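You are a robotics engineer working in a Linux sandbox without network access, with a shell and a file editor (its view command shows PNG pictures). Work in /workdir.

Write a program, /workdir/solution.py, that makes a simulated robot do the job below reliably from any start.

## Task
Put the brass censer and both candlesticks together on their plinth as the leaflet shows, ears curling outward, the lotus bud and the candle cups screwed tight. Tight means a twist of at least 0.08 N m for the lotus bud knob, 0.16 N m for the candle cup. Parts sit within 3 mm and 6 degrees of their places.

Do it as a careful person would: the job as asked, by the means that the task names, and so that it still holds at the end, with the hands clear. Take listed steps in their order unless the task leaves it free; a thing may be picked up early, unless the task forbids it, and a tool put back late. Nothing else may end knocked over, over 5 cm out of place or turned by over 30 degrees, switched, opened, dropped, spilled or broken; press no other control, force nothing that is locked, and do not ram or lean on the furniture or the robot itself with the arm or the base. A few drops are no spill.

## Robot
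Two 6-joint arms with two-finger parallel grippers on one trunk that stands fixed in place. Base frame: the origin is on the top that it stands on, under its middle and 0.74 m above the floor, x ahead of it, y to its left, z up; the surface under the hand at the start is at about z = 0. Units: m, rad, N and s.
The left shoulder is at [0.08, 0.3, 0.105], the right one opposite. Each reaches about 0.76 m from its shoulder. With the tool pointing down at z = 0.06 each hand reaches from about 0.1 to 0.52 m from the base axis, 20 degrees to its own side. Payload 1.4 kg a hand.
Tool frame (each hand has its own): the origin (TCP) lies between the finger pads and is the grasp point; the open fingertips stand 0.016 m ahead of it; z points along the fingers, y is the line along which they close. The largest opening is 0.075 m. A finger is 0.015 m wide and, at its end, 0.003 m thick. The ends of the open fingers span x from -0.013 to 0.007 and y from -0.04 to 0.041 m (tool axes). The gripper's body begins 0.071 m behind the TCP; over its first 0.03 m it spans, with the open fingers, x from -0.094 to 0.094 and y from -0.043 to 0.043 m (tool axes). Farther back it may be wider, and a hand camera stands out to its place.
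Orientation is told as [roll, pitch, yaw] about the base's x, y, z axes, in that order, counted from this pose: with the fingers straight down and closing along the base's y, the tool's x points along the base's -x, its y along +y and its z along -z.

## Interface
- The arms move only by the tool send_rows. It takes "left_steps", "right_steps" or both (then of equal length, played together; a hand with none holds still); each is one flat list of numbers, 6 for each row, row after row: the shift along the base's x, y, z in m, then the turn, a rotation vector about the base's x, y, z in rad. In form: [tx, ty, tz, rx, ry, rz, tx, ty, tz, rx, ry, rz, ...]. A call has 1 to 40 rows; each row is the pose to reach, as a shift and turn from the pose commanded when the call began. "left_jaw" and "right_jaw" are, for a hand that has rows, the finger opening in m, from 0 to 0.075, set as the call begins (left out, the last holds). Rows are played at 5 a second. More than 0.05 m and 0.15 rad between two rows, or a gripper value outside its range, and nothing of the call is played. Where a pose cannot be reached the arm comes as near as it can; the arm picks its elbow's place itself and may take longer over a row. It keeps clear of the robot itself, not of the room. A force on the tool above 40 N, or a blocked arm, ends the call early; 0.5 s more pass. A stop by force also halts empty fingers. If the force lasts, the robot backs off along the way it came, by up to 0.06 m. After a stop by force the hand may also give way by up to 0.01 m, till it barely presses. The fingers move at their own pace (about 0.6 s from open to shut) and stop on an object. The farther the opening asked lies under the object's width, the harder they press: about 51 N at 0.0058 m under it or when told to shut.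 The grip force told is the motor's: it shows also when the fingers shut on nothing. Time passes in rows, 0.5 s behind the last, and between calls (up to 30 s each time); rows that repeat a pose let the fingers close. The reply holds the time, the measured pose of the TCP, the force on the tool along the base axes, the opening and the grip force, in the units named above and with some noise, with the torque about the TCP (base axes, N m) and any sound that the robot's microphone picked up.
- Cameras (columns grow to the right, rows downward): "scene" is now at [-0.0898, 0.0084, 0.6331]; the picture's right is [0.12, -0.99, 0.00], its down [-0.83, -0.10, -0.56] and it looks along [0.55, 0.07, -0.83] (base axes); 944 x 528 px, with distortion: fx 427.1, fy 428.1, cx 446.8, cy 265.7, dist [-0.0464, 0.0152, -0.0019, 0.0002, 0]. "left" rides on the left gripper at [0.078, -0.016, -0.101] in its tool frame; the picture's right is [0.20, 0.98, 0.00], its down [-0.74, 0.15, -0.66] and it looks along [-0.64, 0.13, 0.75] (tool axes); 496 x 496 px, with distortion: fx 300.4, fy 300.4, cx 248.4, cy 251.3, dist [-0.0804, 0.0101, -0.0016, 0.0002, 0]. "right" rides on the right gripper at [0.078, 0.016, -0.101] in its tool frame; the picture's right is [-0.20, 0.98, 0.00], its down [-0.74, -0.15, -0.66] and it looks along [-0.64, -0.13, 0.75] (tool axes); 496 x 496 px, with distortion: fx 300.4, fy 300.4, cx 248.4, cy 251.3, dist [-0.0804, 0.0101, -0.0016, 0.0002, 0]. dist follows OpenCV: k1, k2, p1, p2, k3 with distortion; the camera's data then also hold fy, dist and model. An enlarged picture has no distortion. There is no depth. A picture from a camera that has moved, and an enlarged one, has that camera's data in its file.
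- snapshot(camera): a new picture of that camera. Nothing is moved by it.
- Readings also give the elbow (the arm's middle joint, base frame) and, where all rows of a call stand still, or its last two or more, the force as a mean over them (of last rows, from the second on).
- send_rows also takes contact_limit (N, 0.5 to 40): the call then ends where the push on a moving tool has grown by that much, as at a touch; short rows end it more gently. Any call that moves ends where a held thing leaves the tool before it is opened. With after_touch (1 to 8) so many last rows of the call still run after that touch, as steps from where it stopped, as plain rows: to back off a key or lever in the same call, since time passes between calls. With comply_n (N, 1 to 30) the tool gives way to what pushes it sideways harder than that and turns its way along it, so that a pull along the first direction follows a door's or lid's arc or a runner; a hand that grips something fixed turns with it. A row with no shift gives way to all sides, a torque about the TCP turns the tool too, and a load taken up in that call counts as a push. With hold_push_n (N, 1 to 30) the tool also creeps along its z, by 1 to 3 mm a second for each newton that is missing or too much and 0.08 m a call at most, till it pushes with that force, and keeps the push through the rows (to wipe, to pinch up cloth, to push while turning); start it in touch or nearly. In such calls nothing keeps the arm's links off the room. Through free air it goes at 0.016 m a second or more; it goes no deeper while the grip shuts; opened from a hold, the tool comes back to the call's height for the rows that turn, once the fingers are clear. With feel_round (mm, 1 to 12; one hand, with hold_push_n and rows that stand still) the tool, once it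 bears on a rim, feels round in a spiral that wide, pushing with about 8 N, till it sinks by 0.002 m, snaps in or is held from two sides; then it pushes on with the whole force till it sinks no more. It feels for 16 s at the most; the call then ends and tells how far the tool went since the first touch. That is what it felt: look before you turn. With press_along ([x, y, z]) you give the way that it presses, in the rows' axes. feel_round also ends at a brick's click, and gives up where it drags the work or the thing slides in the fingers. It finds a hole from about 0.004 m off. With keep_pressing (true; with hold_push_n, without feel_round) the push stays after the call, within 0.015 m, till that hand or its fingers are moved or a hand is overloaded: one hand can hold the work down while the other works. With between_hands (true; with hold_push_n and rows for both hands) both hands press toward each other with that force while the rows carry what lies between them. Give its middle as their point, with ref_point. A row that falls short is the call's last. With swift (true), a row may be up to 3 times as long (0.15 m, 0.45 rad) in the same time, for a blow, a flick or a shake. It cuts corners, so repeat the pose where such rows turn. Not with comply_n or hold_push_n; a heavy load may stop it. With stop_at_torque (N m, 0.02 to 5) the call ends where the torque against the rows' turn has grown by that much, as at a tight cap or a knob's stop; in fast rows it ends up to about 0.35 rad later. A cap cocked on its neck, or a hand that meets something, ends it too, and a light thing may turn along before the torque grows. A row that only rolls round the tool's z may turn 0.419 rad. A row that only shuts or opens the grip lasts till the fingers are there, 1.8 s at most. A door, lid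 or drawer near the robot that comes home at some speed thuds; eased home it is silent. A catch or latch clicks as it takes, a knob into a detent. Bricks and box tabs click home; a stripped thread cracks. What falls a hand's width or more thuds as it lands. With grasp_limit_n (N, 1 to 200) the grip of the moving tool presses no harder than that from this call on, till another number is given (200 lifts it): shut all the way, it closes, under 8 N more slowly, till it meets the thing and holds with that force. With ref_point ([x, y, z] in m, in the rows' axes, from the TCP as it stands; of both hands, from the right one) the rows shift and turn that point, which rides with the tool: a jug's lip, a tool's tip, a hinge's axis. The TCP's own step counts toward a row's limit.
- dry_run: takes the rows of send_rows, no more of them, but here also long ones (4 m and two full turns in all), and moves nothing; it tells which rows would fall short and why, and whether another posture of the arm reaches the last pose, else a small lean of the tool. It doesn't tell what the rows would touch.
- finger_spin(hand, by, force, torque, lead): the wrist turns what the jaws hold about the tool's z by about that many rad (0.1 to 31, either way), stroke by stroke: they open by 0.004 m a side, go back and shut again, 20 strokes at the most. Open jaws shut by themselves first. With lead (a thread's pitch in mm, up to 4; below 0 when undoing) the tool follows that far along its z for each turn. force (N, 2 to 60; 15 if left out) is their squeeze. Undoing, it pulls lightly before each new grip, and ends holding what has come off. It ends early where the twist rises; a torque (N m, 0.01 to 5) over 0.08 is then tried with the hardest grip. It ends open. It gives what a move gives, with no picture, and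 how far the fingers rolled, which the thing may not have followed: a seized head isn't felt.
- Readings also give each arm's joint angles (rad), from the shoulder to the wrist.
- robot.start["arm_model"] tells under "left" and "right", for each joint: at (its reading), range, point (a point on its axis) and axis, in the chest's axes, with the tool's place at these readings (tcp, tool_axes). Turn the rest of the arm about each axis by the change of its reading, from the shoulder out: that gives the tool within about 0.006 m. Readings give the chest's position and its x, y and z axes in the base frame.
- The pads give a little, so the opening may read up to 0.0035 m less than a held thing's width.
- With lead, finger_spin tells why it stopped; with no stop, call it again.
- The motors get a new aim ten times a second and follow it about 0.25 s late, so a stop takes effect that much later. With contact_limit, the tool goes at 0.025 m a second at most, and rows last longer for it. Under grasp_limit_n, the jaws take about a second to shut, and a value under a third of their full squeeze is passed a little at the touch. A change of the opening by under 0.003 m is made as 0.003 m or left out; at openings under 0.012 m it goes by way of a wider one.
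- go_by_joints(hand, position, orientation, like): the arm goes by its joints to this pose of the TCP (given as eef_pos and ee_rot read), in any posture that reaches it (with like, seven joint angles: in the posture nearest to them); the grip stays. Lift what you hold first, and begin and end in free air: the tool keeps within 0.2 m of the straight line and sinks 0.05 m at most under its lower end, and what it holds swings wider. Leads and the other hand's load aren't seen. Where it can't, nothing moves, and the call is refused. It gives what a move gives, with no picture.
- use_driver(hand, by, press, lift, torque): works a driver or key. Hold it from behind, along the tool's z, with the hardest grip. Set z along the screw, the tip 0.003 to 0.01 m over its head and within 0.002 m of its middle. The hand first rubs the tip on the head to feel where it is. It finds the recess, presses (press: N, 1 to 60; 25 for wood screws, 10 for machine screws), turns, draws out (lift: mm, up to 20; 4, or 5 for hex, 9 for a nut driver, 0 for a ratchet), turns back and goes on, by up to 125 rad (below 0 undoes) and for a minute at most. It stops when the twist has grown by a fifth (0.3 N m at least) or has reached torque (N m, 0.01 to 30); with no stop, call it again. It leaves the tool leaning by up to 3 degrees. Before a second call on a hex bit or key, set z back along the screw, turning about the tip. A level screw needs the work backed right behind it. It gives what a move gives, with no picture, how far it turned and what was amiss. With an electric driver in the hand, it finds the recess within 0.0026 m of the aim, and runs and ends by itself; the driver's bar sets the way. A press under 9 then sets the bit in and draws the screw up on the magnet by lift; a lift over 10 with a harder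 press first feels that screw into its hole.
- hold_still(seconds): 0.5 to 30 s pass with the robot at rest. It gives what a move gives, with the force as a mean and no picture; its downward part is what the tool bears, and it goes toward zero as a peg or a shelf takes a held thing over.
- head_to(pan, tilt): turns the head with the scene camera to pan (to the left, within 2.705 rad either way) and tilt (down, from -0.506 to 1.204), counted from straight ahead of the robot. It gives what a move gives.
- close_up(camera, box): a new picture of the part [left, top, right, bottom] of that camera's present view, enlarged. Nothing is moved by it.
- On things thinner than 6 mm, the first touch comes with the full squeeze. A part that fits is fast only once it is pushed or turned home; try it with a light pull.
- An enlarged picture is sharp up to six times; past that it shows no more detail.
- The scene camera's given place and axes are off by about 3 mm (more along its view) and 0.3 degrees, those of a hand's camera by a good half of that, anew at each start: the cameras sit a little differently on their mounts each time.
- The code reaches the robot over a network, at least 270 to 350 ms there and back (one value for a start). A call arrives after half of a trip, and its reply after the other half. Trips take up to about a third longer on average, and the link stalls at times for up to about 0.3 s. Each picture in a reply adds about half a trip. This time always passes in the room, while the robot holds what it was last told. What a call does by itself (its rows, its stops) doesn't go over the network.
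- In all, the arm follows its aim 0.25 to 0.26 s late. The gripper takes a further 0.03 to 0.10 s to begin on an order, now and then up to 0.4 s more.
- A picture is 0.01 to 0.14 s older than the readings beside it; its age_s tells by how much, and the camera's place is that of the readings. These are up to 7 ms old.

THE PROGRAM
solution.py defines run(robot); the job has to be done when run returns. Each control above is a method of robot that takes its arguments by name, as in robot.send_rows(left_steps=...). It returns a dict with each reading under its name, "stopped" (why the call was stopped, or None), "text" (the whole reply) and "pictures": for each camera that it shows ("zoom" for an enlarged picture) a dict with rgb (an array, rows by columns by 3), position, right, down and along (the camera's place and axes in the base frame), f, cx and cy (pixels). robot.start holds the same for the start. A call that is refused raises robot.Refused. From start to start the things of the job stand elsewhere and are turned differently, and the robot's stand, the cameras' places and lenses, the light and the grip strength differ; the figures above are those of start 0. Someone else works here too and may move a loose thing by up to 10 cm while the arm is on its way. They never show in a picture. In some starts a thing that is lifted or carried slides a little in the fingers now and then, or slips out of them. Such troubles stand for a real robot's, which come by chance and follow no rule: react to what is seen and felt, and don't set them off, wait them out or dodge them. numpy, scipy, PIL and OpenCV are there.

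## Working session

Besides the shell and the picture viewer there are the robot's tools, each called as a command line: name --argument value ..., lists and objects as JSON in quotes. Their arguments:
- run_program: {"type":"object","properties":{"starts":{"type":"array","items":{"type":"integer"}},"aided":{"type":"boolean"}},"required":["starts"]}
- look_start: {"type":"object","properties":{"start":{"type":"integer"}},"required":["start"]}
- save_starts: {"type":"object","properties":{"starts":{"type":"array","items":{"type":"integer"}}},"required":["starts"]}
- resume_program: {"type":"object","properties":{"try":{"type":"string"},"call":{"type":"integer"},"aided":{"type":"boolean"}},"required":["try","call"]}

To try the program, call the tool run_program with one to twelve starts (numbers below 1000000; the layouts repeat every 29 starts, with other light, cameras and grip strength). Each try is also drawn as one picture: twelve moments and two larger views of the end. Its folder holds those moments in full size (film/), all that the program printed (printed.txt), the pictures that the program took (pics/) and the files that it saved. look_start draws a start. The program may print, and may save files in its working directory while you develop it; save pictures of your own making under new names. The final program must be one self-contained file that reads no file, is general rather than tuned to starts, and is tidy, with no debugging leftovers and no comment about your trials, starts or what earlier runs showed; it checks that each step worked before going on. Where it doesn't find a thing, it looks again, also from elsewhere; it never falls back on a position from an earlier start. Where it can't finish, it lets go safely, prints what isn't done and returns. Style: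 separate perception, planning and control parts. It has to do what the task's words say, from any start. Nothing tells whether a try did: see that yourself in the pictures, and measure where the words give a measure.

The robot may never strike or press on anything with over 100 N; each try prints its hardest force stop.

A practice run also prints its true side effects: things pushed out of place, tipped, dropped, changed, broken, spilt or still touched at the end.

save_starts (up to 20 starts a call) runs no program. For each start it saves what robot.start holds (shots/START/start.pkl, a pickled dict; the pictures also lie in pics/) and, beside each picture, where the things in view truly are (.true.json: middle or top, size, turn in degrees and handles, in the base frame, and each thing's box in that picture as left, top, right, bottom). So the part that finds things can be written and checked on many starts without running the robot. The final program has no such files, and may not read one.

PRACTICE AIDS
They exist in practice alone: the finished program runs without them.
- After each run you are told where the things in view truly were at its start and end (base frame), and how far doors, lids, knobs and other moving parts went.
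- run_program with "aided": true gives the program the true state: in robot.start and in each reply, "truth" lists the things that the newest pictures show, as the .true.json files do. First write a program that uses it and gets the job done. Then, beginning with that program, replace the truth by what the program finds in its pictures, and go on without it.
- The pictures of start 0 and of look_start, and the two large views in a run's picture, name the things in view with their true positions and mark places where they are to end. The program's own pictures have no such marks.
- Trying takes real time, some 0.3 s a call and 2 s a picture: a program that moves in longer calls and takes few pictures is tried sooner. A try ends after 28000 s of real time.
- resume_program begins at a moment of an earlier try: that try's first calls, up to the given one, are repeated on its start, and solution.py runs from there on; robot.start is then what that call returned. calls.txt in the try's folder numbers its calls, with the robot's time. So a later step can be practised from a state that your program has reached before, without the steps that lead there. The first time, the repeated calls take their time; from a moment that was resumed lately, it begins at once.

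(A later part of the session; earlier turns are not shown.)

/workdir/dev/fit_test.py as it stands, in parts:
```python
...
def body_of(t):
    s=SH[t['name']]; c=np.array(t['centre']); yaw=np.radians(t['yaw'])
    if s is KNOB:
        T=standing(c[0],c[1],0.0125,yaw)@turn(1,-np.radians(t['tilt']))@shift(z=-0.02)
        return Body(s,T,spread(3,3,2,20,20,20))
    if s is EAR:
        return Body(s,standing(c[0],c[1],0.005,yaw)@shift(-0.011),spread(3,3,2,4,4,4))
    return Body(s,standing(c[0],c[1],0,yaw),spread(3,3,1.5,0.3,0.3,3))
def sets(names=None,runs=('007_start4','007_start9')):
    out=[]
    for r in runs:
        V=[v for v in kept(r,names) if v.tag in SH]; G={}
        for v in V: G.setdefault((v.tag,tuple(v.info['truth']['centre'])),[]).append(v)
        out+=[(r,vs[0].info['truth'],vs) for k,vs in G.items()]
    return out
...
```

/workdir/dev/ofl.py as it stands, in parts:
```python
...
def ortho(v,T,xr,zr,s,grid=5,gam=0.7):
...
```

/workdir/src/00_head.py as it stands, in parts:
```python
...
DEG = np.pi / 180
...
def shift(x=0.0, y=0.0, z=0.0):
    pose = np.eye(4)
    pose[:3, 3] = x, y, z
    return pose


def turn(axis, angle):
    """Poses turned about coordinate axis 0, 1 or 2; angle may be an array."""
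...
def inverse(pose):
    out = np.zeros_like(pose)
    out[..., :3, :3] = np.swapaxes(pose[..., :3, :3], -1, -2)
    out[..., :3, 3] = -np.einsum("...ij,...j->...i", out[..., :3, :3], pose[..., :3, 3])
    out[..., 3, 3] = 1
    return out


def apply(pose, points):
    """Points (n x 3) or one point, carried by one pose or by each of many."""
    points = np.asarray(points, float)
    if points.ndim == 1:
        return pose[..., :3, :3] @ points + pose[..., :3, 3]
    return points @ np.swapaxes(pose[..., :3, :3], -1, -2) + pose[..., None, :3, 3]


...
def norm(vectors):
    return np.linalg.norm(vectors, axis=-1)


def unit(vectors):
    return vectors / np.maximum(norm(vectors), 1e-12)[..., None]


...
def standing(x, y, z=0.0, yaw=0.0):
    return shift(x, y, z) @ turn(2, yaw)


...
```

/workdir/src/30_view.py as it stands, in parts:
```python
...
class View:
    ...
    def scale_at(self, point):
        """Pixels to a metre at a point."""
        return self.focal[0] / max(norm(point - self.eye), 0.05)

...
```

```bash
cd /workdir; cat src/60_drive.py dev/rec.py dev/tour.py dev/ofl.py
```

```text
# =============================================================================
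# Control: moving and looking
# =============================================================================

def eased(count):
    """Fractions of a way in count rows that start and end slowly."""
    return (1 - np.cos(np.pi * np.arange(1, count + 1) / count)) / 2


def line_between(start, end, speed):
    """Poses along a straight way, about speed (m) apart; the last step is a short one."""
    step = difference(end, start)
    count = int(max(norm(step[:3]) / speed, norm(step[3:]) / min(6 * speed, 0.1))) + 1
    shares = np.r_[(np.arange(count) + 0.6) / count, 1.0]
    return np.array([nudge(start, share * step) for share in shares])


class Driver:
    """Talks to the robot: keeps its readings and commands, moves hands, takes pictures."""

    BACKLASH = 0.0026
    FRICTION = np.array([3, 5, 3, 4, 3, 4]) * 1e-3

    def __init__(self, robot):
        self.robot = robot
        self.rig = Rig(robot.start)
        self.arms = self.rig.arms
        self.readings = robot.start
        self.q = {side: self.arms[side].backward(self.read_pose(side)) for side in SIDES}
        self.command = dict(self.q)
        self.lag = dict.fromkeys(SIDES, 0.0)
        self.payload = dict.fromkeys(SIDES, 0.0)
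        self.load_point = {side: np.zeros(3) for side in SIDES}
        self.trim = {side: np.zeros(6) for side in SIDES}
        self.lenses = dict(robot.start["pictures"])

    def read_pose(self, side):
        spin = Rotation.from_euler("xyz", self.readings[side + "_ee_rot"]).as_matrix()
        return make_pose(spin, self.readings[side + "_eef_pos"]) @ FINGERS_DOWN

    def pose(self, side):
        """Where the tool truly is."""
        return self.arms[side].true_pose(self.q[side], self.lag[side], self.payload[side])

    def width(self, side):
        return self.readings[side + "_width"]

    def call(self, name, passed=None, **arguments):
        reply = getattr(self.robot, name)(**arguments)
        if "left_eef_pos" in reply:
            self.readings = reply
            for side in SIDES:
                q = self.arms[side].backward(self.read_pose(side))
                if np.isnan(q).any():
                    q = np.delete(reply[side + "_joint angles"], 2)
                self.note_angles(side, q, (passed or {}).get(side, []))
        return reply

    def note_angles(self, side, q, passed=()):
        """Keeps new motor angles, and follows the first joint through its backlash."""
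        turns = [angle for angle in passed if abs(angle - q[0]) > 0.02]
        for step in np.diff([self.q[side][0], *turns, q[0]]):
            self.lag[side] = float(np.clip(self.lag[side] - step / self.BACKLASH, -1, 1))
        self.q[side] = q

    def play(self, paths, jaws=None, **options):
        """Plays rows of motor angles for one hand or both. Returns why it was stopped, if it was."""
        length = max(len(path) for path in paths.values())
        paths = {side: np.r_[path, np.tile(path[-1], (length - len(path), 1))] for side, path in paths.items()}
        for first in range(0, length, 40):
            arguments = dict(options)
            for side, path in paths.items():
                origin = self.arms[side].forward(self.command[side])
                rows = [difference(pose, origin) for pose in self.arms[side].forward(path[first:first + 40])]
                arguments[side + "_steps"] = np.ravel(rows).tolist()
                if jaws and side in jaws and first == 0:
                    arguments[side + "_jaw"] = float(jaws[side])
            reply = self.call("send_rows", {s: p[first:first + 40, 0] for s, p in paths.items()}, **arguments)
            for side, path in paths.items():
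                self.command[side] = self.q[side] if reply["stopped"] else path[first:first + 40][-1]
                if reply["stopped"]:
                    self.anchor(side)
            if reply["stopped"]:
                return reply["stopped"]
        return None

    def bearing(self, side, q, payload=None):
        """The lead of the motors' aims that bears a payload (kg); a negative one presses down."""
        payload = self.payload[side] if payload is None else payload
        return self.arms[side].lead(q, self.load_point[side], np.multiply.outer(payload, GRAVITY * UP))

    def exerted(self, side, point):
        """Force and moment about point that the hand exerts, from how far the motors trail their aims."""
        torques = (self.command[side] - self.q[side]) * JOINT_STIFFNESS
        return np.linalg.solve(self.arms[side].jacobian(self.q[side], point).T, torques)

    def rows_through(self, side, waypoints, speed=0.035):
        """Rows of motor aims along a polyline of joint angles."""
        corners = np.r_[[self.q[side]], np.reshape(waypoints, (-1, 6))]
        dense = np.concatenate([np.linspace(a, b, 12, endpoint=False) for a, b in zip(corners, corners[1:])]
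                               + [corners[-1:]])
        poses = self.arms[side].forward(dense)
        spins = Rotation.from_matrix(poses[1:, :3, :3] @ np.swapaxes(poses[:-1, :3, :3], 1, 2)).magnitude()
        cost = np.r_[0, np.cumsum(np.maximum(norm(np.diff(poses[:, :3, 3], axis=0)) / speed,
                                             spins / min(0.125, 6 * speed)) + 1e-9)]
        ramp = 0.35 * np.arange(1.0, np.ceil(cost[-1]) + 3)
        pace = np.minimum(1, np.minimum(ramp, ramp[::-1]))
        marks = np.cumsum(pace) / pace.sum() * cost[-1]
        q = np.array([np.interp(marks, cost, column) for column in dense.T]).T
        self.trim[side] = np.zeros(6)
        return q + self.bearing(side, q)

    def swing(self, side, waypoints, speed=0.035, jaw=None):
        return self.play({side: self.rows_through(side, waypoints, speed)}, None if jaw is None else {side: jaw})

    def rows_along(self, side, poses, payloads):
        """Motor aims for true poses, with load, friction and backlash made up for, and the angles wanted."""
        arm = self.arms[side]
        centred = arm.solve(np.r_[[self.pose(side)], poses], 0.0, self.payload[side])
        if (arm.margin(centred[1:]) < -0.03).any():
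            raise Trouble("the arm cannot follow that line")
        senses, last = [np.zeros(6)], centred[0]
        for q in centred[1:]:
            moved = np.clip((q - last) / 0.002, -1, 1)
            senses.append(np.clip(senses[-1] + 2 * moved * (abs(moved) > 0.4), -1, 1))
            last = np.where(abs(moved) > 0.4, q, last)
        senses, q = np.array(senses[1:]), centred[1:]
        q[:, 0] += arm.errors[48] * (senses[:, 0] - self.lag[side] * (1 - abs(senses[:, 0])))
        return q + self.bearing(side, q, payloads) + self.trim[side] + senses * self.FRICTION, q

    def trace(self, side, poses, learn=0.0, payload=None, ramp=3, jaw=None, **options):
        """Takes the tool through true poses. learn is how much of the miss is trimmed away from now on.

        A new payload is taken up within the first ramp rows, or if ramp is negative within the last.
        """
        payload = self.payload[side] if payload is None else payload
        count = np.arange(1, len(poses) + 1)
        shares = np.clip(count / ramp if ramp > 0 else 1 + (len(poses) - count) / ramp, 0, 1)
        shares[-1] = 1
        rows, wanted = self.rows_along(side, poses, self.payload[side] + shares * (payload - self.payload[side]))
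        self.payload[side] = payload
        stopped = self.play({side: rows}, None if jaw is None else {side: jaw}, **options)
        if not stopped:
            self.trim[side] = self.trim[side] + learn * (wanted[-1] - self.q[side])
        return stopped

    def glide(self, side, pose, speed=0.012, learn=0.6, **options):
        """Takes the tool straight to a true pose, by speed (m) a row at most."""
        return self.trace(side, line_between(self.pose(side), pose, speed), learn, **options)

    def anchor(self, side):
        """Makes the robot's commanded pose equal to the one kept here."""
        pose = self.arms[side].forward(self.command[side])
        angles = Rotation.from_matrix((pose @ FINGERS_DOWN)[:3, :3]).as_euler("xyz")
        self.call("go_by_joints", hand=side, position=pose[:3, 3].tolist(), orientation=angles.tolist(),
                  like=np.insert(self.command[side], 2, 0).tolist())

    def set_jaw(self, side, width, rows=2, **options):
        return self.play({side: np.tile(self.command[side], (rows, 1))}, {side: width}, **options)

    def turn_head(self, pan, tilt):
        self.call("head_to", pan=float(pan), tilt=float(tilt))
        return self.snapshot("scene")

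    def snapshot(self, camera):
        self.lenses[camera] = self.call("snapshot", camera=camera)["pictures"][camera]
        return self.view_of(self.lenses[camera], camera)

    def view_of(self, picture, camera):
        if camera != "scene":
            self.note_angles(camera, self.rig.view(picture, camera).q)
        return self.rig.view(picture, camera, self.lag.get(camera, 0.0), self.payload.get(camera, 0.0))

    def wide_view(self, camera):
        """The camera's lens at its present pose, to work out what it would show."""
        view = self.rig.view(self.lenses[camera], camera)
        if camera != "scene":
            view.pose = self.pose(camera) @ self.rig.mounts[camera]
        return view

    def close_up(self, camera, points, border=0.012):
        """An enlarged picture that holds the points, with a border (m) around them."""
        wide = self.wide_view(camera)
        pixels = wide.pixels(points)
        pixels = pixels[wide.inside(pixels, -40)]
        if not len(pixels):
            return None
        pad = border * wide.focal[0] / norm(np.mean(points, 0) - wide.pose[:3, 3])
        low, high = pixels.min(0) - pad, pixels.max(0) + pad
        half = np.minimum(np.maximum((high - low) / 2, wide.size.min() / 12), wide.size / 2)
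        middle = np.clip((low + high) / 2, half, wide.size - half)
        box = np.round(np.r_[middle - half, middle + half]).astype(int).tolist()
        return self.view_of(self.call("close_up", camera=camera, box=box)["pictures"]["zoom"], camera)


import pickle, time, traceback
np.set_printoptions(precision=4,suppress=True,linewidth=200)
_LOG=open('log.txt','w')
_REC=None
def log(*a): print(f'[{_REC.n if _REC else 0} {_REC.clock if _REC else 0:.0f}s]',*a,file=_LOG,flush=True)
class Recorder:
    def __init__(s,robot):
        global _REC; _REC=s
        s._r=robot; s.start=robot.start; s.Refused=robot.Refused; s.n=0; s.f=open('rec.pkl','wb'); s.truth=robot.start.get('truth'); s.clock=0
    def __getattr__(s,name):
        def f(**k):
            r=getattr(s._r,name)(**k); s.n+=1; s.clock=r.get('clock',s.clock)
            if r.get('truth'): s.truth=r['truth']
            pickle.dump(dict(n=s.n,name=name,args=k,reply={a:b for a,b in r.items() if a!='pictures'},npic=len(r['pictures'])),s.f); s.f.flush()
            extra=[l for l in r['text'].split('\n') if not l.startswith(('left_','right_','chest','clock','head pan','truth')) and 'joints allow' not in l]
            if r['stopped'] or (extra and name not in('snapshot','close_up')): log(name,'STOPPED' if r['stopped'] else 'says',r['stopped'],extra)
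            return r
        return f
_VF=open('views.pkl','wb')
def keep(tag,view,**k):
    pickle.dump(dict(tag=tag,n=_REC.n,camera=view.camera,pose=view.pose,q=view.q,lag=view.lag,**k),_VF); _VF.flush()
import io
_SHAPES=lambda:{s.name:s for s in list(PARTS)+[PLINTH,EAR_POST,POST]}
class _P(pickle.Pickler):
    def persistent_id(s,o):
        if isinstance(o,Shape) and o.name in _SHAPES(): return ('shape',o.name)
        if isinstance(o,Recorder): return ('robot',)
        if isinstance(o,Hold):
            for sh in PARTS:
                if o in sh.holds: return ('hold',sh.name,sh.holds.index(o))
        if isinstance(o,View): return ('none',)
class _U(pickle.Unpickler):
    def find_class(s,m,n): return globals()[n] if m=='solution_x' else super().find_class(m,n)
    def persistent_load(s,p): return _SHAPES()[p[1]] if p[0]=='shape' else _SHAPES()[p[1]].holds[p[2]] if p[0]=='hold' else _REC if p[0]=='robot' else None
def checkpoint(o,tag=''):
    import sys,types
    m=sys.modules.setdefault('solution_x',types.ModuleType('solution_x'))
    for k,c in list(globals().items()):
        if isinstance(c,type) and c.__module__==__name__ or isinstance(c,type) and c.__module__=='solution_x': c.__module__='solution_x'; setattr(m,k,c)
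    log('CHECKPOINT',_REC.n,tag); _P(open(f'ck_{_REC.n}.pkl','wb')).dump(o)
def restore(run,n):
    import glob
    o=_U(open(glob.glob(f'/workdir/runs/{run}')[0]+f'/ck_{n}.pkl','rb')).load(); return o
def mm(step): return (np.array(step)/np.repeat([MM,DEG],3)).round(1)
def quick_cal(d):
    paths={s:d.rows_through(s,[d.arms[s].backward(tool_pose([0.38,0.3*d.arms[s].sign,0.23],0,0.55))]) for s in SIDES}
    d.play(paths)
    for s in SIDES: d.anchor(s)
    park={s:d.arms[s].backward(tool_pose([0.13,0.58*d.arms[s].sign,0.27],1.3*d.arms[s].sign,0.7)) for s in SIDES}
    d.play({s:d.rows_through(s,[park[s]]) for s in SIDES})
    import os,hashlib
    key='/workdir/cache/'+hashlib.md5(repr([np.round(d.robot.start['pictures'][c]['f'],2) for c in('scene','left','right')]).encode()).hexdigest()[:10]+'.pkl'
    if os.path.exists(key):
        c=pickle.load(open(key,'rb')); d.rig.head_error=c['head']; d.rig.landmarks=c['land']
        for s in SIDES: d.arms[s].set_errors(c['errors'][s])
        pickle.dump(c,open('cal.pkl','wb')); return park,[]
    views=[d.turn_head(p,t) for p,t in[(0.4,0.75),(-0.4,0.75),(0,0.6),(0,0.95)]]
    views.append(d.close_up('scene',np.array([[0.55,0.25,0.1],[0.55,-0.25,0.1]]),0.05))
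    rng=np.random.default_rng(2)
    for s in SIDES:
        arm=d.arms[s]; Q=[]
        while len(Q)<12:
            p=np.array([rng.uniform(0.15,0.42),arm.sign*rng.uniform(-0.05,0.55),rng.uniform(0.2,0.28)])
            q=arm.backward(tool_pose(p,np.arctan2(-p[1],0.6-p[0])+rng.normal()*0.5,rng.uniform(0.15,0.8))@turn(2,rng.normal()*0.4))
            if arm.margin(q)>0.1 and norm(p[:2]-arm.base[:2])>0.2: Q.append(q)
        for q in sorted(Q,key=lambda q:q[0]+rng.normal()*0.2): d.swing(s,[q]); views.append(d.snapshot(s))
        d.swing(s,[park[s]])
    m=np.zeros((496,496),np.uint8); m[:185]=1; m[:370,185:310]=1
    log(d.rig.calibrate(views,[None if v.camera=='scene' else m for v in views]))
    pickle.dump(dict(errors={s:d.arms[s].errors for s in SIDES},head=d.rig.head_error,land=d.rig.landmarks),open('cal.pkl','wb'))
    try: pickle.dump(pickle.load(open('cal.pkl','rb')),open(key,'wb'))
    except Exception as e: log('nocache',e)
    return park,views
import sys,glob,pickle,time,json,os
sys.path.insert(0,"/workdir/dev")
for f in sorted(glob.glob('/workdir/src/[0-8]*.py')): exec(compile(open(f).read(),f,'exec'))
from off import load,montage,things
np.set_printoptions(precision=4,suppress=True,linewidth=220)
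def loadall(f):
    o=[]
    with open(f,'rb') as h:
        while True:
            try: o.append(pickle.load(h))
            except EOFError: return o
def rundir(r):
    return r if '/' in r else glob.glob(f'/workdir/runs/{r}')[0]
def picfiles(run):
    rec=loadall(run+'/rec.pkl'); fs=sorted(glob.glob(run+'/pics/*.png'),key=lambda f:int(os.path.basename(f).split('_')[0])); n=sum(r['npic'] for r in rec)
    fs=[f for f in fs if not os.path.basename(f).startswith('000_')]; M={};k=0
    for r in rec:
        if r['npic'] and k<len(fs): M[r['n']]=fs[k]
        k+=r['npic']
    return M
def kept(run,tags=None):
    run=rundir(run); M=picfiles(run); o=[]
    for k in loadall(run+'/views.pkl'):
        if k['tag']=='cal' or (tags and k['tag'] not in tags) or k['n'] not in M: continue
        v=View(load(M[k['n']]),k['camera'],k['pose'],k['q'],k['lag']); v.info=k; v.tag=k['tag']; o.append(v)
    return o
def upright(v,im=None):
    im=v.rgb if im is None else im
    return im if v.camera=='scene' else im[::-1,::-1]
def label(im,t):
    im=np.ascontiguousarray(im); cv2.putText(im,str(t),(4,18),0,0.6,(0,255,0),2); return im
def ortho(v,T,xr,zr,s,grid=5,gam=0.7):
    xs=np.arange(xr[0],xr[1],1/s)*MM; zs=np.arange(zr[1],zr[0],-1/s)*MM
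    X,Z=np.meshgrid(xs,zs); P=apply(T,np.stack([X,X*0,Z],-1).reshape(-1,3)); u=v.pixels(P).reshape(*X.shape,2).astype(np.float32)
    im=cv2.remap(v.rgb,u[...,0],u[...,1],cv2.INTER_CUBIC); im=(255*(im/255.)**gam).astype(np.uint8); g=im.copy()
    for k in range(-200,200,grid):
        x=int((k-xr[0])*s); y=int((zr[1]-k)*s); cv2.line(g,(x,0),(x,3000),(0,255,255),1); cv2.line(g,(0,y),(3000,y),(0,255,255),1)
    im=cv2.addWeighted(im,0.7,g,0.3,0)
    for k in range(-200,200,grid*2):
        x=int((k-xr[0])*s); y=int((zr[1]-k)*s); cv2.putText(im,str(k),(x-6,12),0,0.45,(255,0,0),1); cv2.putText(im,str(k),(2,y+4),0,0.45,(255,0,0),1)
    return im
def facing(v,c):
    d=np.array(c[:2])-v.pose[:2,3]; return standing(c[0],c[1],0,np.arctan2(d[1],d[0])-np.pi/2)
def overlay(v,bodies,found=None,vi=0,crop=True,size=330,gam=0.75):
    P=np.concatenate([v.pixels(b.box) for b in bodies]); lo=np.clip(P.min(0)-8,0,v.size); hi=np.clip(P.max(0)+8,0,v.size)
    if not crop: lo,hi=np.zeros(2),v.size
    s=size/max((hi-lo).max(),10); im=cv2.warpAffine(v.rgb,np.array([[s,0,-lo[0]*s],[0,s,-lo[1]*s]]),(size,size),flags=cv2.INTER_CUBIC); im=(255*(im/255.)**gam).astype(np.uint8)
    for bi,b in enumerate(bodies):
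        if found is not None:
            if (vi,bi) not in found: continue
            o,t,_=found[vi,bi]
        else: o=Outline(v,b); t=np.ones(len(o))
        for u,k in zip(v.pixels(apply(b.pose,o.points)),t): cv2.circle(im,tuple(int(a) for a in (u-lo)*s*16),14,(0,255,0) if k>0.5 else (255,0,0),-1,cv2.LINE_AA,4)
    return np.ascontiguousarray(upright(v,im))
if os.path.exists('/tmp/a.png'): os.remove('/tmp/a.png')
def wire(v,bodies,im=None,col=(0,255,0)):
    im=np.ascontiguousarray((255*(v.rgb/255.)**0.7).astype(np.uint8)) if im is None else im
    for b in bodies:
        for o,P in hulls_of(v,b):
            if len(P)>2: cv2.polylines(im,[np.round(P*16).astype(np.int32)],True,col,1,cv2.LINE_AA,4)
    return im
def calibrated(run):
    c=pickle.load(open(rundir(run)+'/cal.pkl','rb')); A={s:Arm(s) for s in SIDES}
    for s in SIDES: A[s].set_errors(c['errors'][s])
    return A
def job_of(run,n,*files):
    import builtins
    src=open('/workdir/dev/rec.py').read(); src=src[src.index('import io'):]
    g=globals(); g.setdefault('_REC',None); g.setdefault('log',print); g.setdefault('keep',lambda*a,**k:None); g.setdefault('Recorder',type('R',(),{})); exec(src,g)
    for f in files: exec(open('/workdir/'+f).read(),g)
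    return restore(run,n)
def shapes(): return {s.name:s for s in list(PARTS)+[PLINTH,EAR_POST,POST]}
def looks(run,tags=None):
    V=kept(run,tags); G=[]
    for v in V:
        if 'prior' not in v.info: continue
        if G and all(np.allclose(a[1],b[1]) for a,b in zip(G[-1][0].info['post'],v.info['post'])) and G[-1][0].tag==v.tag and v.info['n']==G[-1][0].info['n']: G[-1].append(v)
        else: G.append([v])
    M=picfiles(rundir(run))
    for g in G:
        ns=[n for n in sorted(M) if n<=g[0].info['n']]
        zs=[n for n in ns if M[n].endswith('zoom.png')][-len(g):]
        for k,(v,n) in enumerate(zip(g,zs)):
            w=View(load(M[n]),v.camera,v.pose,v.q,v.lag); w.info=v.info; w.tag=v.tag; g[k]=w
    return G
def replay(g,A,refit=True,**kw):
    S=shapes(); i=g[0].info; B=[Body(S[n],p,c) for n,p,c in i['prior']]
    O=[Body(S[n],p) for n,p in i['others'] if n in S and n!='camera post']
    for s in SIDES: O+=robot_bodies(s,A[s].true_frames(i['qs'][s]),i['width'] if s==i['side'] else 0.075)
    for v in g: v.pose=v.info['told']
    found,_=fit_bodies(B,g,O,[spread(.7,.7,.7,.03,.03,.03) if v.camera=='scene' else spread(.05,.05,.05,.01,.01,.01) for v in g],**kw)
    return B,O,found
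```

```bash
cd /workdir; cat dev/e1.py dev/s3.py dev/fit_test.py dev/refine.py
```

```text
SH={s.name:s for s in PARTS}; SH['lotus bud knob']=KNOB
def body_of(t):
    s=SH[t['name']]; c=np.array(t['centre']); yaw=np.radians(t['yaw'])
    if s is KNOB:
        return Body(s,standing(c[0],c[1],0.0125,yaw)@turn(1,-np.radians(t['tilt']))@shift(z=-0.02),spread(3,3,2,10,10,10))
    if s is EAR: return Body(s,standing(c[0],c[1],0.005,yaw)@shift(-0.011),spread(2,2,2,4,4,4))
    return Body(s,standing(c[0],c[1],0,yaw),spread(2,2,1.5,0.3,0.3,2))
class Job:
    def __init__(s,d): s.d=d; s.parts=[]; s.done=[]; s.held=None; s.fixtures=[Body(POST,np.eye(4))]
    def robot(s,side): return robot_bodies(side,s.d.arms[side].true_frames(s.d.q[side],s.d.lag[side]),s.d.width(side))
    def things(s,without=()): return [b for b in s.parts+s.fixtures if b not in without]
    def obstacles(s,side,without=()): return s.things(without)+s.robot(SIDES[side=='left'])
    def travel(s,side,q,jaw=None,without=(),held=None):
        d=s.d; t0=time.time(); w=jaw or d.width(side)
        path=Router(d.arms[side],d.q[side],q,w,s.obstacles(side,without),held).route(np.random.default_rng(0))
        if path is None: raise Trouble('no path')
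        log('path',len(path),round(time.time()-t0,2))
        if d.swing(side,path,0.035,jaw): raise Trouble('stopped')
    def aim_head(s,p):
        v=s.d.wide_view('scene')
        if not v.inside(v.pixels(p),70): s.d.turn_head(np.arctan2(p[1],p[0]+0.12),min(1.2,np.arctan2(0.63-p[2],np.hypot(p[1],p[0]+0.1))))
    def look(s,side,bodies,points,tag,reach=0.004,scene=True):
        d=s.d; views=[d.close_up(side,points,0.006)]; loose=[spread(.05,.05,.05,.01,.01,.01)]
        if scene: s.aim_head(points.mean(0)); views.append(d.close_up('scene',points,0.01)); loose.append(spread(.7,.7,.7,.03,.03,.03))
        if s.held in bodies:
            tool=d.pose(side); s.held.pose=tool@s.grip; s.held.doubt=doubt_at(spread(2,0.4,2,0.7,2,1),tool,s.held.pose[:3,3])
        old=[b.pose for b in bodies]; others=s.things(bodies+s.fixtures[:1])+s.robot('left')+s.robot('right')
        pri=[(b.shape.name,b.pose,b.doubt) for b in bodies]; vp=[v.pose for v in views]
        found,_=fit_bodies(bodies,views,others,loose,reach)
        for k,v in enumerate(views): keep(tag,v,prior=pri,post=[(b.shape.name,b.pose) for b in bodies],told=vp[k],tool=d.pose(side),width=d.width(side),side=side,qs=dict(d.q),others=[(b.shape.name,b.pose) for b in s.things(bodies)])
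        for b,o in zip(bodies,old): log(' ',tag,b.shape.name,mm(difference(b.pose,o)),round(b.support,2),[len(found[k][0]) for k in found if bodies[k[1]] is b])
        if s.held in bodies: s.grip=inverse(d.pose(side))@s.held.pose
    def take(s,m,b):
        d=s.d; side=m.side; arm=d.arms[side]
        s.travel(side,arm.solve(b.pose@m.grasp@shift(z=-BACK_OFF)),opening_for(m.hold))
        b.doubt=b.doubt+spread(2,2,0.5,0.2,0.2,1)
        s.look(side,[b],b.box,'pre',0.008)
        if b.support<0.55:
            d.snapshot('scene'); t=min([t for t in d.robot.truth if SH.get(t['name']) is b.shape],key=lambda t:norm(np.array(t['centre'][:2])-b.middle[:2])); b.pose=body_of(t).pose; log('MOVED'); return True
        g=b.pose@m.grasp
        d.glide(side,g@shift(z=-0.012)); d.glide(side,g,0.006); log(' at grasp',mm(difference(d.pose(side),g)))
        d.set_jaw(side,0,4); log(' shut',d.width(side),d.readings[side+'_gripper_force'],mm(difference(d.pose(side),g)))
        if d.width(side)<m.hold.width-0.004: raise Trouble('empty')
        s.held=b; s.grip=inverse(d.pose(side))@b.pose; s.grip[1,3]-=apply(s.grip,m.hold.point)[1]; d.load_point[side]=apply(s.grip,b.shape.middle*[1,1,0.7])
        up=shift(z=m.source.rise)@g; d.glide(side,up,0.008,0.6,payload=b.shape.mass); g1=d.bearing(side,d.q[side],1.0); w=np.array([4,6,8,6,4,4])**-2.; log(' mass',((d.command[side]-d.q[side])*g1*w).sum()/(g1*g1*w).sum()); log(' lifted',mm(difference(d.pose(side),up)),d.readings[side+'_wrist_force'],d.width(side))
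        b.pose=d.pose(side)@s.grip
        s.look(side,[b],b.box,'inhand')
    def bring(s,m,base,rel,entry,guides):
        d=s.d; side=m.side; b=s.held; rel=rel@turn(2,m.spin)
        goal=lambda h:base.pose@rel@shift(z=h)@inverse(s.grip)
        s.travel(side,d.arms[side].solve(goal(entry+HOVER),0,d.payload[side]),None,[b],(b.shape,s.grip))
        for h in(HOVER-0.002,0.005,0.003):
            d.glide(side,goal(entry+h),0.004); b.pose=d.pose(side)@s.grip
            for g in guides: g.doubt=spread(1,1,0.7,0.12,0.12,0.2 if g.shape is PLINTH else 1.5)
            pts=np.r_[b.box,apply(base.pose@rel,[[x,y,entry-0.035] for x in(-.035,.035) for y in(-.035,.035)])]
            s.look(side,[b]+guides,pts,'hover')
            miss=difference(b.pose,base.pose@rel@shift(z=entry+h)); log(' miss',mm(miss),d.width(side),'mass',(d.exerted(side,b.middle)[2]/9.81).round(2),'trim',(d.trim[side]*1000).round())
            if norm(miss[:2])<0.0006 and h<0.006: break
        return goal
    def lower(s,side,goal,entry,end=-0.002):
        d=s.d
        for h in ([entry-0.007] if entry>0.012 else [])+[end]:
            d.glide(side,goal(h),0.003 if h>entry-0.015 else 0.006,0,**(dict(payload=-0.1,ramp=-2) if h==end else {})); log(' down',round(h*1000),mm(difference(d.pose(side),goal(h))),d.readings[side+'_wrist_force'],d.width(side))
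    def let_go(s,m):
        d=s.d; side=m.side; b=s.held; b.pose=d.pose(side)@s.grip; d.trim[side]=np.zeros(6)
        here=d.pose(side); d.glide(side,here,learn=0,payload=0.0); d.set_jaw(side,opening_for(m.hold),3); s.held=None; log(' open',mm(difference(d.pose(side),here)))
        d.glide(side,here@shift(z=-BACK_OFF),learn=0)
    def park(s,side):
        d=s.d; q=d.arms[side].backward(tool_pose([0.13,0.58*d.arms[side].sign,0.27],1.3*d.arms[side].sign,0.7))
        if abs(d.command[side]-q).max()>0.1: s.travel(side,q)
    def step(s,sh,base,rel,entry,guides,stop=False):
        d=s.d; best=None; T=base.pose@rel; log('STEP',sh.name)
        br=[b for b in s.done if norm(b.pose[:2,3]-T[:2,3])<0.01 or b is base]
        for b in [b for b in s.parts if b.shape is sh and b not in s.done]:
            O={a:s.things([b])+robot_bodies(o,d.arms[o].true_frames(s.parked[o]),0.075) for a,o in zip(SIDES,SIDES[::-1])}
            m=best_move(d.arms,Spot(sh,b.pose,0.035,O,[s.block] if sh is EAR else []),Spot(sh,T,entry+HOVER,O,br,True))
            if m and(best is None or m.cost<best[0].cost): best=m,b
        if not best: log('NO MOVE'); return None
        m,b=best; log(' move',m.side,m.lean/DEG,m.cost,m.hold.point); s.park(SIDES[m.side=='left']); s.move=m
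        if s.take(m,b): return s.step(sh,base,rel,entry,guides,stop)
        goal=s.bring(m,base,rel,entry,guides); s.target=base.pose@rel@turn(2,m.spin); s.base=base
        if stop: checkpoint(s,sh.name); return b
        s.lower(m.side,goal,entry); s.let_go(m); s.done.append(b); b.pose=standing(*b.pose[:3,3],yaw_of(b.pose))
        b.doubt=spread(1.5,1.5,1.5,.12,.12,2); s.look(m.side,[b]+guides,b.box,'after'); log(' PLACED',mm(difference(b.pose,base.pose@rel@turn(2,m.spin))),b.pose[:3,3]*1000); checkpoint(s)
        return b
def setup(robot):
    d=Driver(robot); park,views=quick_cal(d); j=Job(d); j.parked=park; T={}
    for p,t in[(0.7,0.9),(-0.7,0.9),(0,0.95)]:
        d.turn_head(p,t)
        for t in robot.truth: T[t['name'],tuple(np.round(t['centre'][:2],2))]=t
    T=list(T.values()); j.parts=[body_of(t) for t in T if t['name'] in SH]; log(len(j.parts),'parts')
    p=[t for t in T if 'plinth' in t['name']][0]; j.plinth=Body(PLINTH,standing(*p['centre'][:2],0,np.radians(p['yaw'])),spread(2,2,1,0.2,0.2,1))
    E=[b for b in j.parts if b.shape is EAR]; j.block=Body(EAR_BLOCK,standing(*((E[0].pose[:2,3]+E[-1].pose[:2,3])/2),0,yaw_of(E[0].pose)))
    L=d.rig.landmarks; L=L[(L[:,2]>0.04)&(L[:,2]<0.35)&(L[:,0]>0.45)&(L[:,0]<0.85)&(abs(L[:,1])<0.5)]; log('leaflet',np.percentile(L,[2,50,98],axis=0))
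    j.fixtures+=[j.plinth,j.block,Body(Shape('leaflet',block((0,100),440,(0,300),'paper',None)),shift(np.percentile(L[:,0],3)-0.01,np.median(L[:,1])))]
    V=[d.close_up('scene',apply(j.plinth.pose,[[x,0,0.02]]),0.085) for x in(-0.125,0,0.125)]; p0=j.plinth.pose
    fit_bodies([j.plinth],V,j.things([j.plinth,j.fixtures[0]])+j.robot('left')+j.robot('right')); log('plinth',mm(difference(j.plinth.pose,p0)),j.plinth.support)
    checkpoint(j,'setup'); return j
def tr(j,*names):
    return {t['name'][-4:].strip():(np.round(np.array(t['centre'])*1000).astype(int).tolist(),t['yaw'],t['tilt']) for t in j.d.robot.truth if any(n in t['name'] for n in names) and norm(np.array(t['centre'][:2])-j.target[:2,3])<0.03}
class Scr:
    def __init__(s,j):
        s.j=j; d=j.d; m=j.move; s.side=m.side; s.inv=inverse(j.grip); s.T=j.target; s.a=0; s.h=0.006; s.lo,s.hi=-90*DEG,40*DEG
    def tool(s,h,a): return s.T@shift(z=h)@turn(2,a)@s.inv
    def rel(s): return inverse(s.T)@s.j.d.pose(s.side)@s.j.grip
    def truth(s):
        s.j.d.snapshot('scene'); return tr(s.j,'cup','foot','bud','lid','bowl')
    def stroke(s,press,limit=0.6,segs=1,step=0.1,to=None):
        d=s.j.d; side=s.side
        d.trace(side,[s.tool(s.h,s.a)]*3,payload=-press/9.81)
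        log(' pressed',press,(s.rel()[:3,3]*1000).round(1),round(lean_of(s.rel())/DEG,1),d.readings[side+'_wrist_force'],d.readings[side+'_moment'])
        for seg in np.array_split(np.arange(s.a,s.lo if to is None else to,-step)[1:],segs):
            hs=np.maximum(s.h+(seg-s.a)/(2*np.pi)*0.001,0)
            st=d.trace(side,np.array([s.tool(h,x) for h,x in zip(hs,seg)]),stop_at_torque=limit); rel=s.rel(); s.h=hs[-1]; s.a=yaw_of(rel)
            log(' turn',round(seg[-1]/DEG,1),round(s.a/DEG,1),(rel[:3,3]*1000).round(1),round(lean_of(rel)/DEG,1),d.readings[side+'_wrist_force'],d.readings[side+'_moment'],s.truth() if segs>1 else '')
            if st: break
        return st
    def regrip(s):
        d=s.j.d; side=s.side; m=s.j.move
        d.trace(side,[s.tool(s.h,s.a)]*3,payload=0.0); d.set_jaw(side,m.hold.width+0.012,2); t=s.truth(); log('open',round(s.h*1000,1),t)
        d.trace(side,np.array([s.tool(s.h,x) for x in np.arange(s.a,s.hi,0.12)[1:]]+[s.tool(s.h,s.hi)]*2),0.6); s.a=s.hi; d.glide(side,s.tool(s.h,s.hi)); d.set_jaw(side,0,3)
        return t

def run(robot):
    robot=Recorder(robot); s=restore('014_start0',145); d=s.j.d; side=s.side; W=s.j.move.hold.width
    try:
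        for P in (2,10,16):
            for a0 in (30,-30):
              out=[]
              for lim in(0.03,0.05,0.07,0.09,0.12,0.15,0.19,0.24):
                d.trace(side,[s.tool(0,s.a)]*3,payload=0.0); d.set_jaw(side,W+0.01,2); s.a=a0*DEG; d.glide(side,s.tool(0,s.a+0.1),0.02,0); d.glide(side,s.tool(0,s.a)); d.set_jaw(side,0,3)
                d.trace(side,[s.tool(0,s.a)]*4,payload=-P/9.81)
                A=np.arange(s.a,s.a-30*DEG,-0.04)[1:]
                st=d.trace(side,np.array([s.tool(0,x) for x in A]),stop_at_torque=lim); s.a=yaw_of(s.rel()); out.append((lim,round(a0-s.a/DEG),bool(st)))
                if st: d.payload[side]=0.0
                else: break
              t=s.truth(); log('P',P,a0,out,'rel',round(wrap((t['knob'][1]-t['lid'][1])*DEG)/DEG))
    except Exception: log(traceback.format_exc()); print('EXC')
exec(open('/workdir/dev/ofl.py').read())
SH={s.name:s for s in PARTS}; SH['lotus bud knob']=KNOB
def body_of(t):
    s=SH[t['name']]; c=np.array(t['centre']); yaw=np.radians(t['yaw'])
    if s is KNOB:
        T=standing(c[0],c[1],0.0125,yaw)@turn(1,-np.radians(t['tilt']))@shift(z=-0.02)
        return Body(s,T,spread(3,3,2,20,20,20))
    if s is EAR:
        return Body(s,standing(c[0],c[1],0.005,yaw)@shift(-0.011),spread(3,3,2,4,4,4))
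    return Body(s,standing(c[0],c[1],0,yaw),spread(3,3,1.5,0.3,0.3,3))
def sets(names=None,runs=('007_start4','007_start9')):
    out=[]
    for r in runs:
        V=[v for v in kept(r,names) if v.tag in SH]; G={}
        for v in V: G.setdefault((v.tag,tuple(v.info['truth']['centre'])),[]).append(v)
        out+=[(r,vs[0].info['truth'],vs) for k,vs in G.items()]
    return out
if __name__=='__main__':
    ims=[]
    for r,t,vs in sets(sys.argv[1:] or None):
        b=body_of(t); p0=b.pose; t0=time.time(); found,_=fit_bodies([b],vs,loose=[spread(.5,.5,.5,.1,.1,.1)]*len(vs))
        print(r,t['name'],len(vs),(difference(b.pose,p0)/np.repeat([MM,DEG],3)).round(1),round(b.support,2),np.sqrt(np.diag(b.doubt))[:3].round(5)*1000,round(time.time()-t0,2))
        ims+=[overlay(v,[b],found,i,size=300) for i,v in enumerate(vs)]
    montage(ims[:24],6,'/tmp/a.png')
exec(open('/workdir/dev/fit_test.py').read().split("if __name__")[0])
import re
from scipy.optimize import least_squares
def sdist(view,body,E):
    best=np.full(len(E),1e9)
    for pc,(o,P) in zip(body.shape.pieces,hulls_of(view,body)):
        if len(P)<3: continue
        S=np.roll(P,-1,0)-P; k=norm(S)>1e-6; P=P[k]; S=S[k]; N=unit(S)[:,::-1]*[1,-1]; N*=np.sign(((P-P.mean(0))*N).sum(1))[:,None]
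        best=np.minimum(best,(E@N.T-(P*N).sum(1)).max(1))
    return best
def refine(tmpl,groups,iters=3,sig=1.5,show=True):
    """tmpl: expression with {name=value} or {name}; groups: list of (Body, views, others)"""
    names={}
    for m in re.finditer(r'\{(\w+)=(-?[\d.]+)\}',tmpl): names[m[1]]=float(m[2])
    expr=re.sub(r'\{(\w+)(=-?[\d.]+)?\}',r'{\1}',tmpl); K=list(names); x0=np.array([names[k] for k in K]); x=x0.copy()
    mk=lambda x: Shape('x',eval(expr.format(**dict(zip(K,map(float,x))))))
    doubts=[g[0].doubt.copy() for g in groups]; P0=[g[0].pose.copy() for g in groups]
    for it in range(iters):
        s=mk(x); data=[]; ims=[]
        for g,D,p0 in zip(groups,doubts,P0):
            b,vs=g[:2]; oth=g[2] if len(g)>2 else ()
            b.shape=s; b.doubt=D; b.pose=p0
            for v in vs: v.pose=getattr(v,'pose0',v.pose); v.pose0=v.pose
            found,_=fit_bodies([b],vs,oth,loose=[spread(.5,.5,.5,.1,.1,.1)]*len(vs))
            for i,v in enumerate(vs):
                if (i,0) not in found or found[i,0][1].mean()<0.3: continue
                o=Outline(v,b,oth); R=int(max(3,(2.0,1.2,0.7,0.5,0.5)[it]*MM*o.scale)); off,w=edges_near(v,o,R)
                w=w*np.exp(-0.5*(off/R*1.2)**2); j=w.argmax(1); a=np.arange(len(j)); k=w[a,j]>0.15
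                data.append((b,v,(o.pixels+off[a,j][:,None]*o.normals)[k],o.scale,o.give[k])); ims.append(overlay(v,[b],found,i,size=300))
        def res(x,d,dp=np.zeros(6)):
            b,v,E,sc,give=d
            return sdist(v,Body(x,nudge(b.pose,dp)),E)/sc/MM/np.hypot(0.12+0.3e3/sc,give*10)
        for _ in range(3):
            s=mk(x); S=[mk(x+0.05*e) for e in np.eye(len(x))]; n=len(x); A=np.eye(n)/sig**2; bb=(x-x0)/sig**2; allr=[]
            for d in data:
                dp=d[0].__dict__.setdefault('dps',{}).get((it,id(d[1])),np.zeros(6))
                r=res(s,d,dp); J=np.array([(res(q,d,dp)-r)/0.05 for q in S]).T; st=np.repeat([MM,DEG],3)*0.02
                Jp=np.array([(res(s,d,dp+e*st)-r)/0.02 for e in np.eye(6)]).T; w=1/(1+r**2/2)*min(1,60/len(r))
                pr=np.eye(6)/np.array([.3,.3,.3,.2,.2,.3])**2; H=Jp.T@(Jp*w[:,None])+pr; C=Jp.T@(J*w[:,None]); gp=Jp.T@(w*r)+pr@(dp/st*0.02)
                A+=J.T@(J*w[:,None])-C.T@np.linalg.solve(H,C); bb+=J.T@(w*r)-C.T@np.linalg.solve(H,gp); d[0].dps[it,id(d[1])]=dp-np.linalg.solve(H,gp)*st/0.02; allr.append(r)
            x=x-np.linalg.solve(A,bb)
    print('rms',np.sqrt(np.median(np.concatenate(allr)**2)).round(2),' '.join(f'{k}={v:.1f}({e:.1f})' for k,v,e in zip(K,x,np.sqrt(np.diag(np.linalg.inv(A))))))
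    print(expr.format(**{k:('%g'%round(v,1)) for k,v in zip(K,x)})); print([round(g[0].pose[2,3]*1000,1) for g in groups])
    return ims
def G(name): return [(body_of(t),vs) for r,t,vs in sets([name])]
```

```bash
cd /workdir; cat > /tmp/ear1.py <<'EOF'
exec(open('/workdir/dev/fit_test.py').read().split("if __name__")[0])
S=sets(['censer ear'])
ims=[]
for r,t,vs in S:
    b=body_of(t)
    for v in vs:
        loc=apply(inverse(b.pose),v.eye)
        print(r,t['centre'],t['size'],t['yaw'],t.get('tilt'),v.camera,unit(loc).round(2),norm(loc).round(2),round(v.scale_at(b.middle)))
        ims.append(ortho(v,b.pose,(-20,45),(0,95),5.2))
print(len(ims))
rows=[np.hstack(ims[i:i+5]+[ims[0]*0]*(5-len(ims[i:i+5]))) for i in range(0,len(ims),5)]
cv2.imwrite('/tmp/a.png',np.vstack(rows[:2])[...,::-1])
EOF
python3 /tmp/ear1.py
```

```text
007_start4 [0.246, -0.132, 0.048] [0.035, 0.01, 0.084] -100.0 3 scene [-0.08 -0.49  0.87] 0.73 3974
007_start4 [0.29, -0.14, 0.048] [0.035, 0.01, 0.084] -100.0 3 scene [-0.08 -0.53  0.84] 0.75 3853
007_start9 [0.295, -0.25, 0.048] [0.035, 0.01, 0.084] -79.0 3 scene [-0.39 -0.43  0.81] 0.77 2793
007_start9 [0.339, -0.242, 0.048] [0.035, 0.01, 0.084] -79.0 3 scene [-0.38 -0.47  0.79] 0.79 2724
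4
```

View /tmp/a.png

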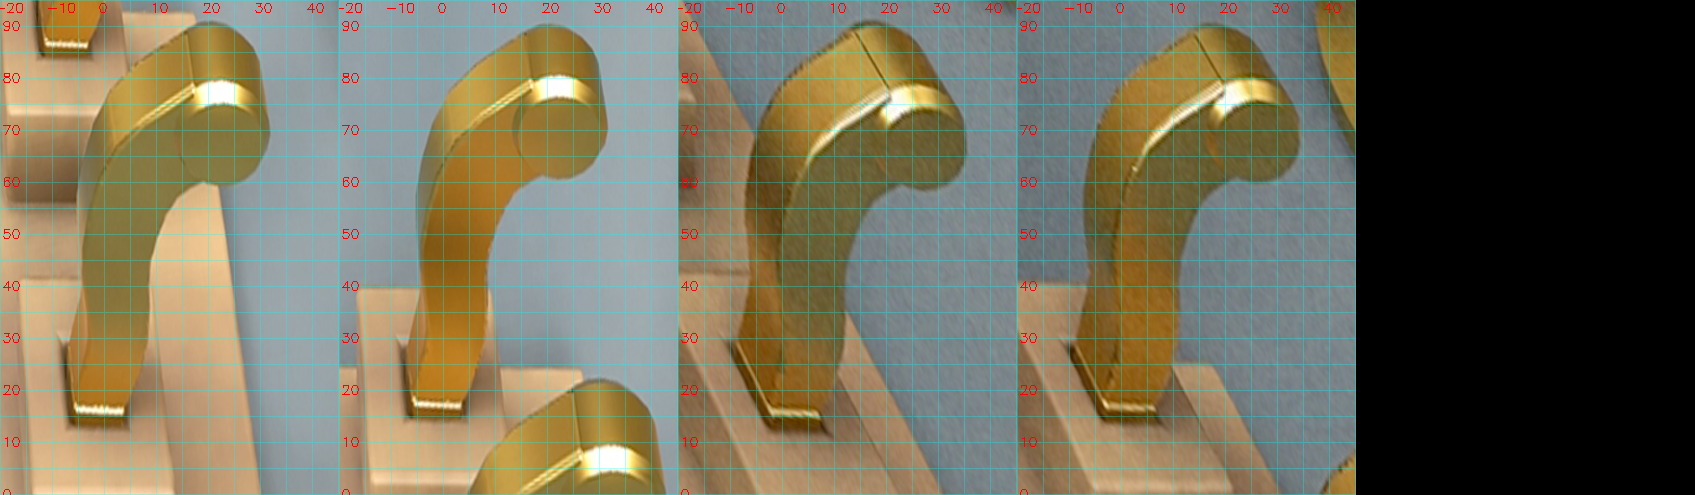

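```bash
cd /workdir; cat > /tmp/ear1.py <<'EOF'
exec(open('/workdir/dev/fit_test.py').read().split("if __name__")[0])
S=sets(['censer ear'])
ims=[]
for r,t,vs in S:
    c=np.array(t['centre']); T=standing(c[0],c[1],0.005,np.radians(t['yaw']))@shift(-0.0135)@turn(1,3*DEG)
    for v in vs:
        ims.append(ortho(v,T@shift(y=-0.004),(-15,35),(10,95),9))
cv2.imwrite('/tmp/a.png',np.hstack(ims)[...,::-1])
EOF
python3 /tmp/ear1.py; ls runs; grep -l "censer ear" runs/*/log.txt 2>/dev/null | head
```

```text
003_start0
004_start0
005_start0
005_start6
006_start23
006_start3
006_start9
007_start4
007_start9
008_start9
009_start4
009_start9
010_start4
010_start9
011_start4
011_start9
012_start0
012_start4
012_start9
013_start0
013_start9
014_start0
015_start0
016_start0
runs/005_start0/log.txt
runs/005_start6/log.txt
runs/007_start4/log.txt
runs/007_start9/log.txt
```

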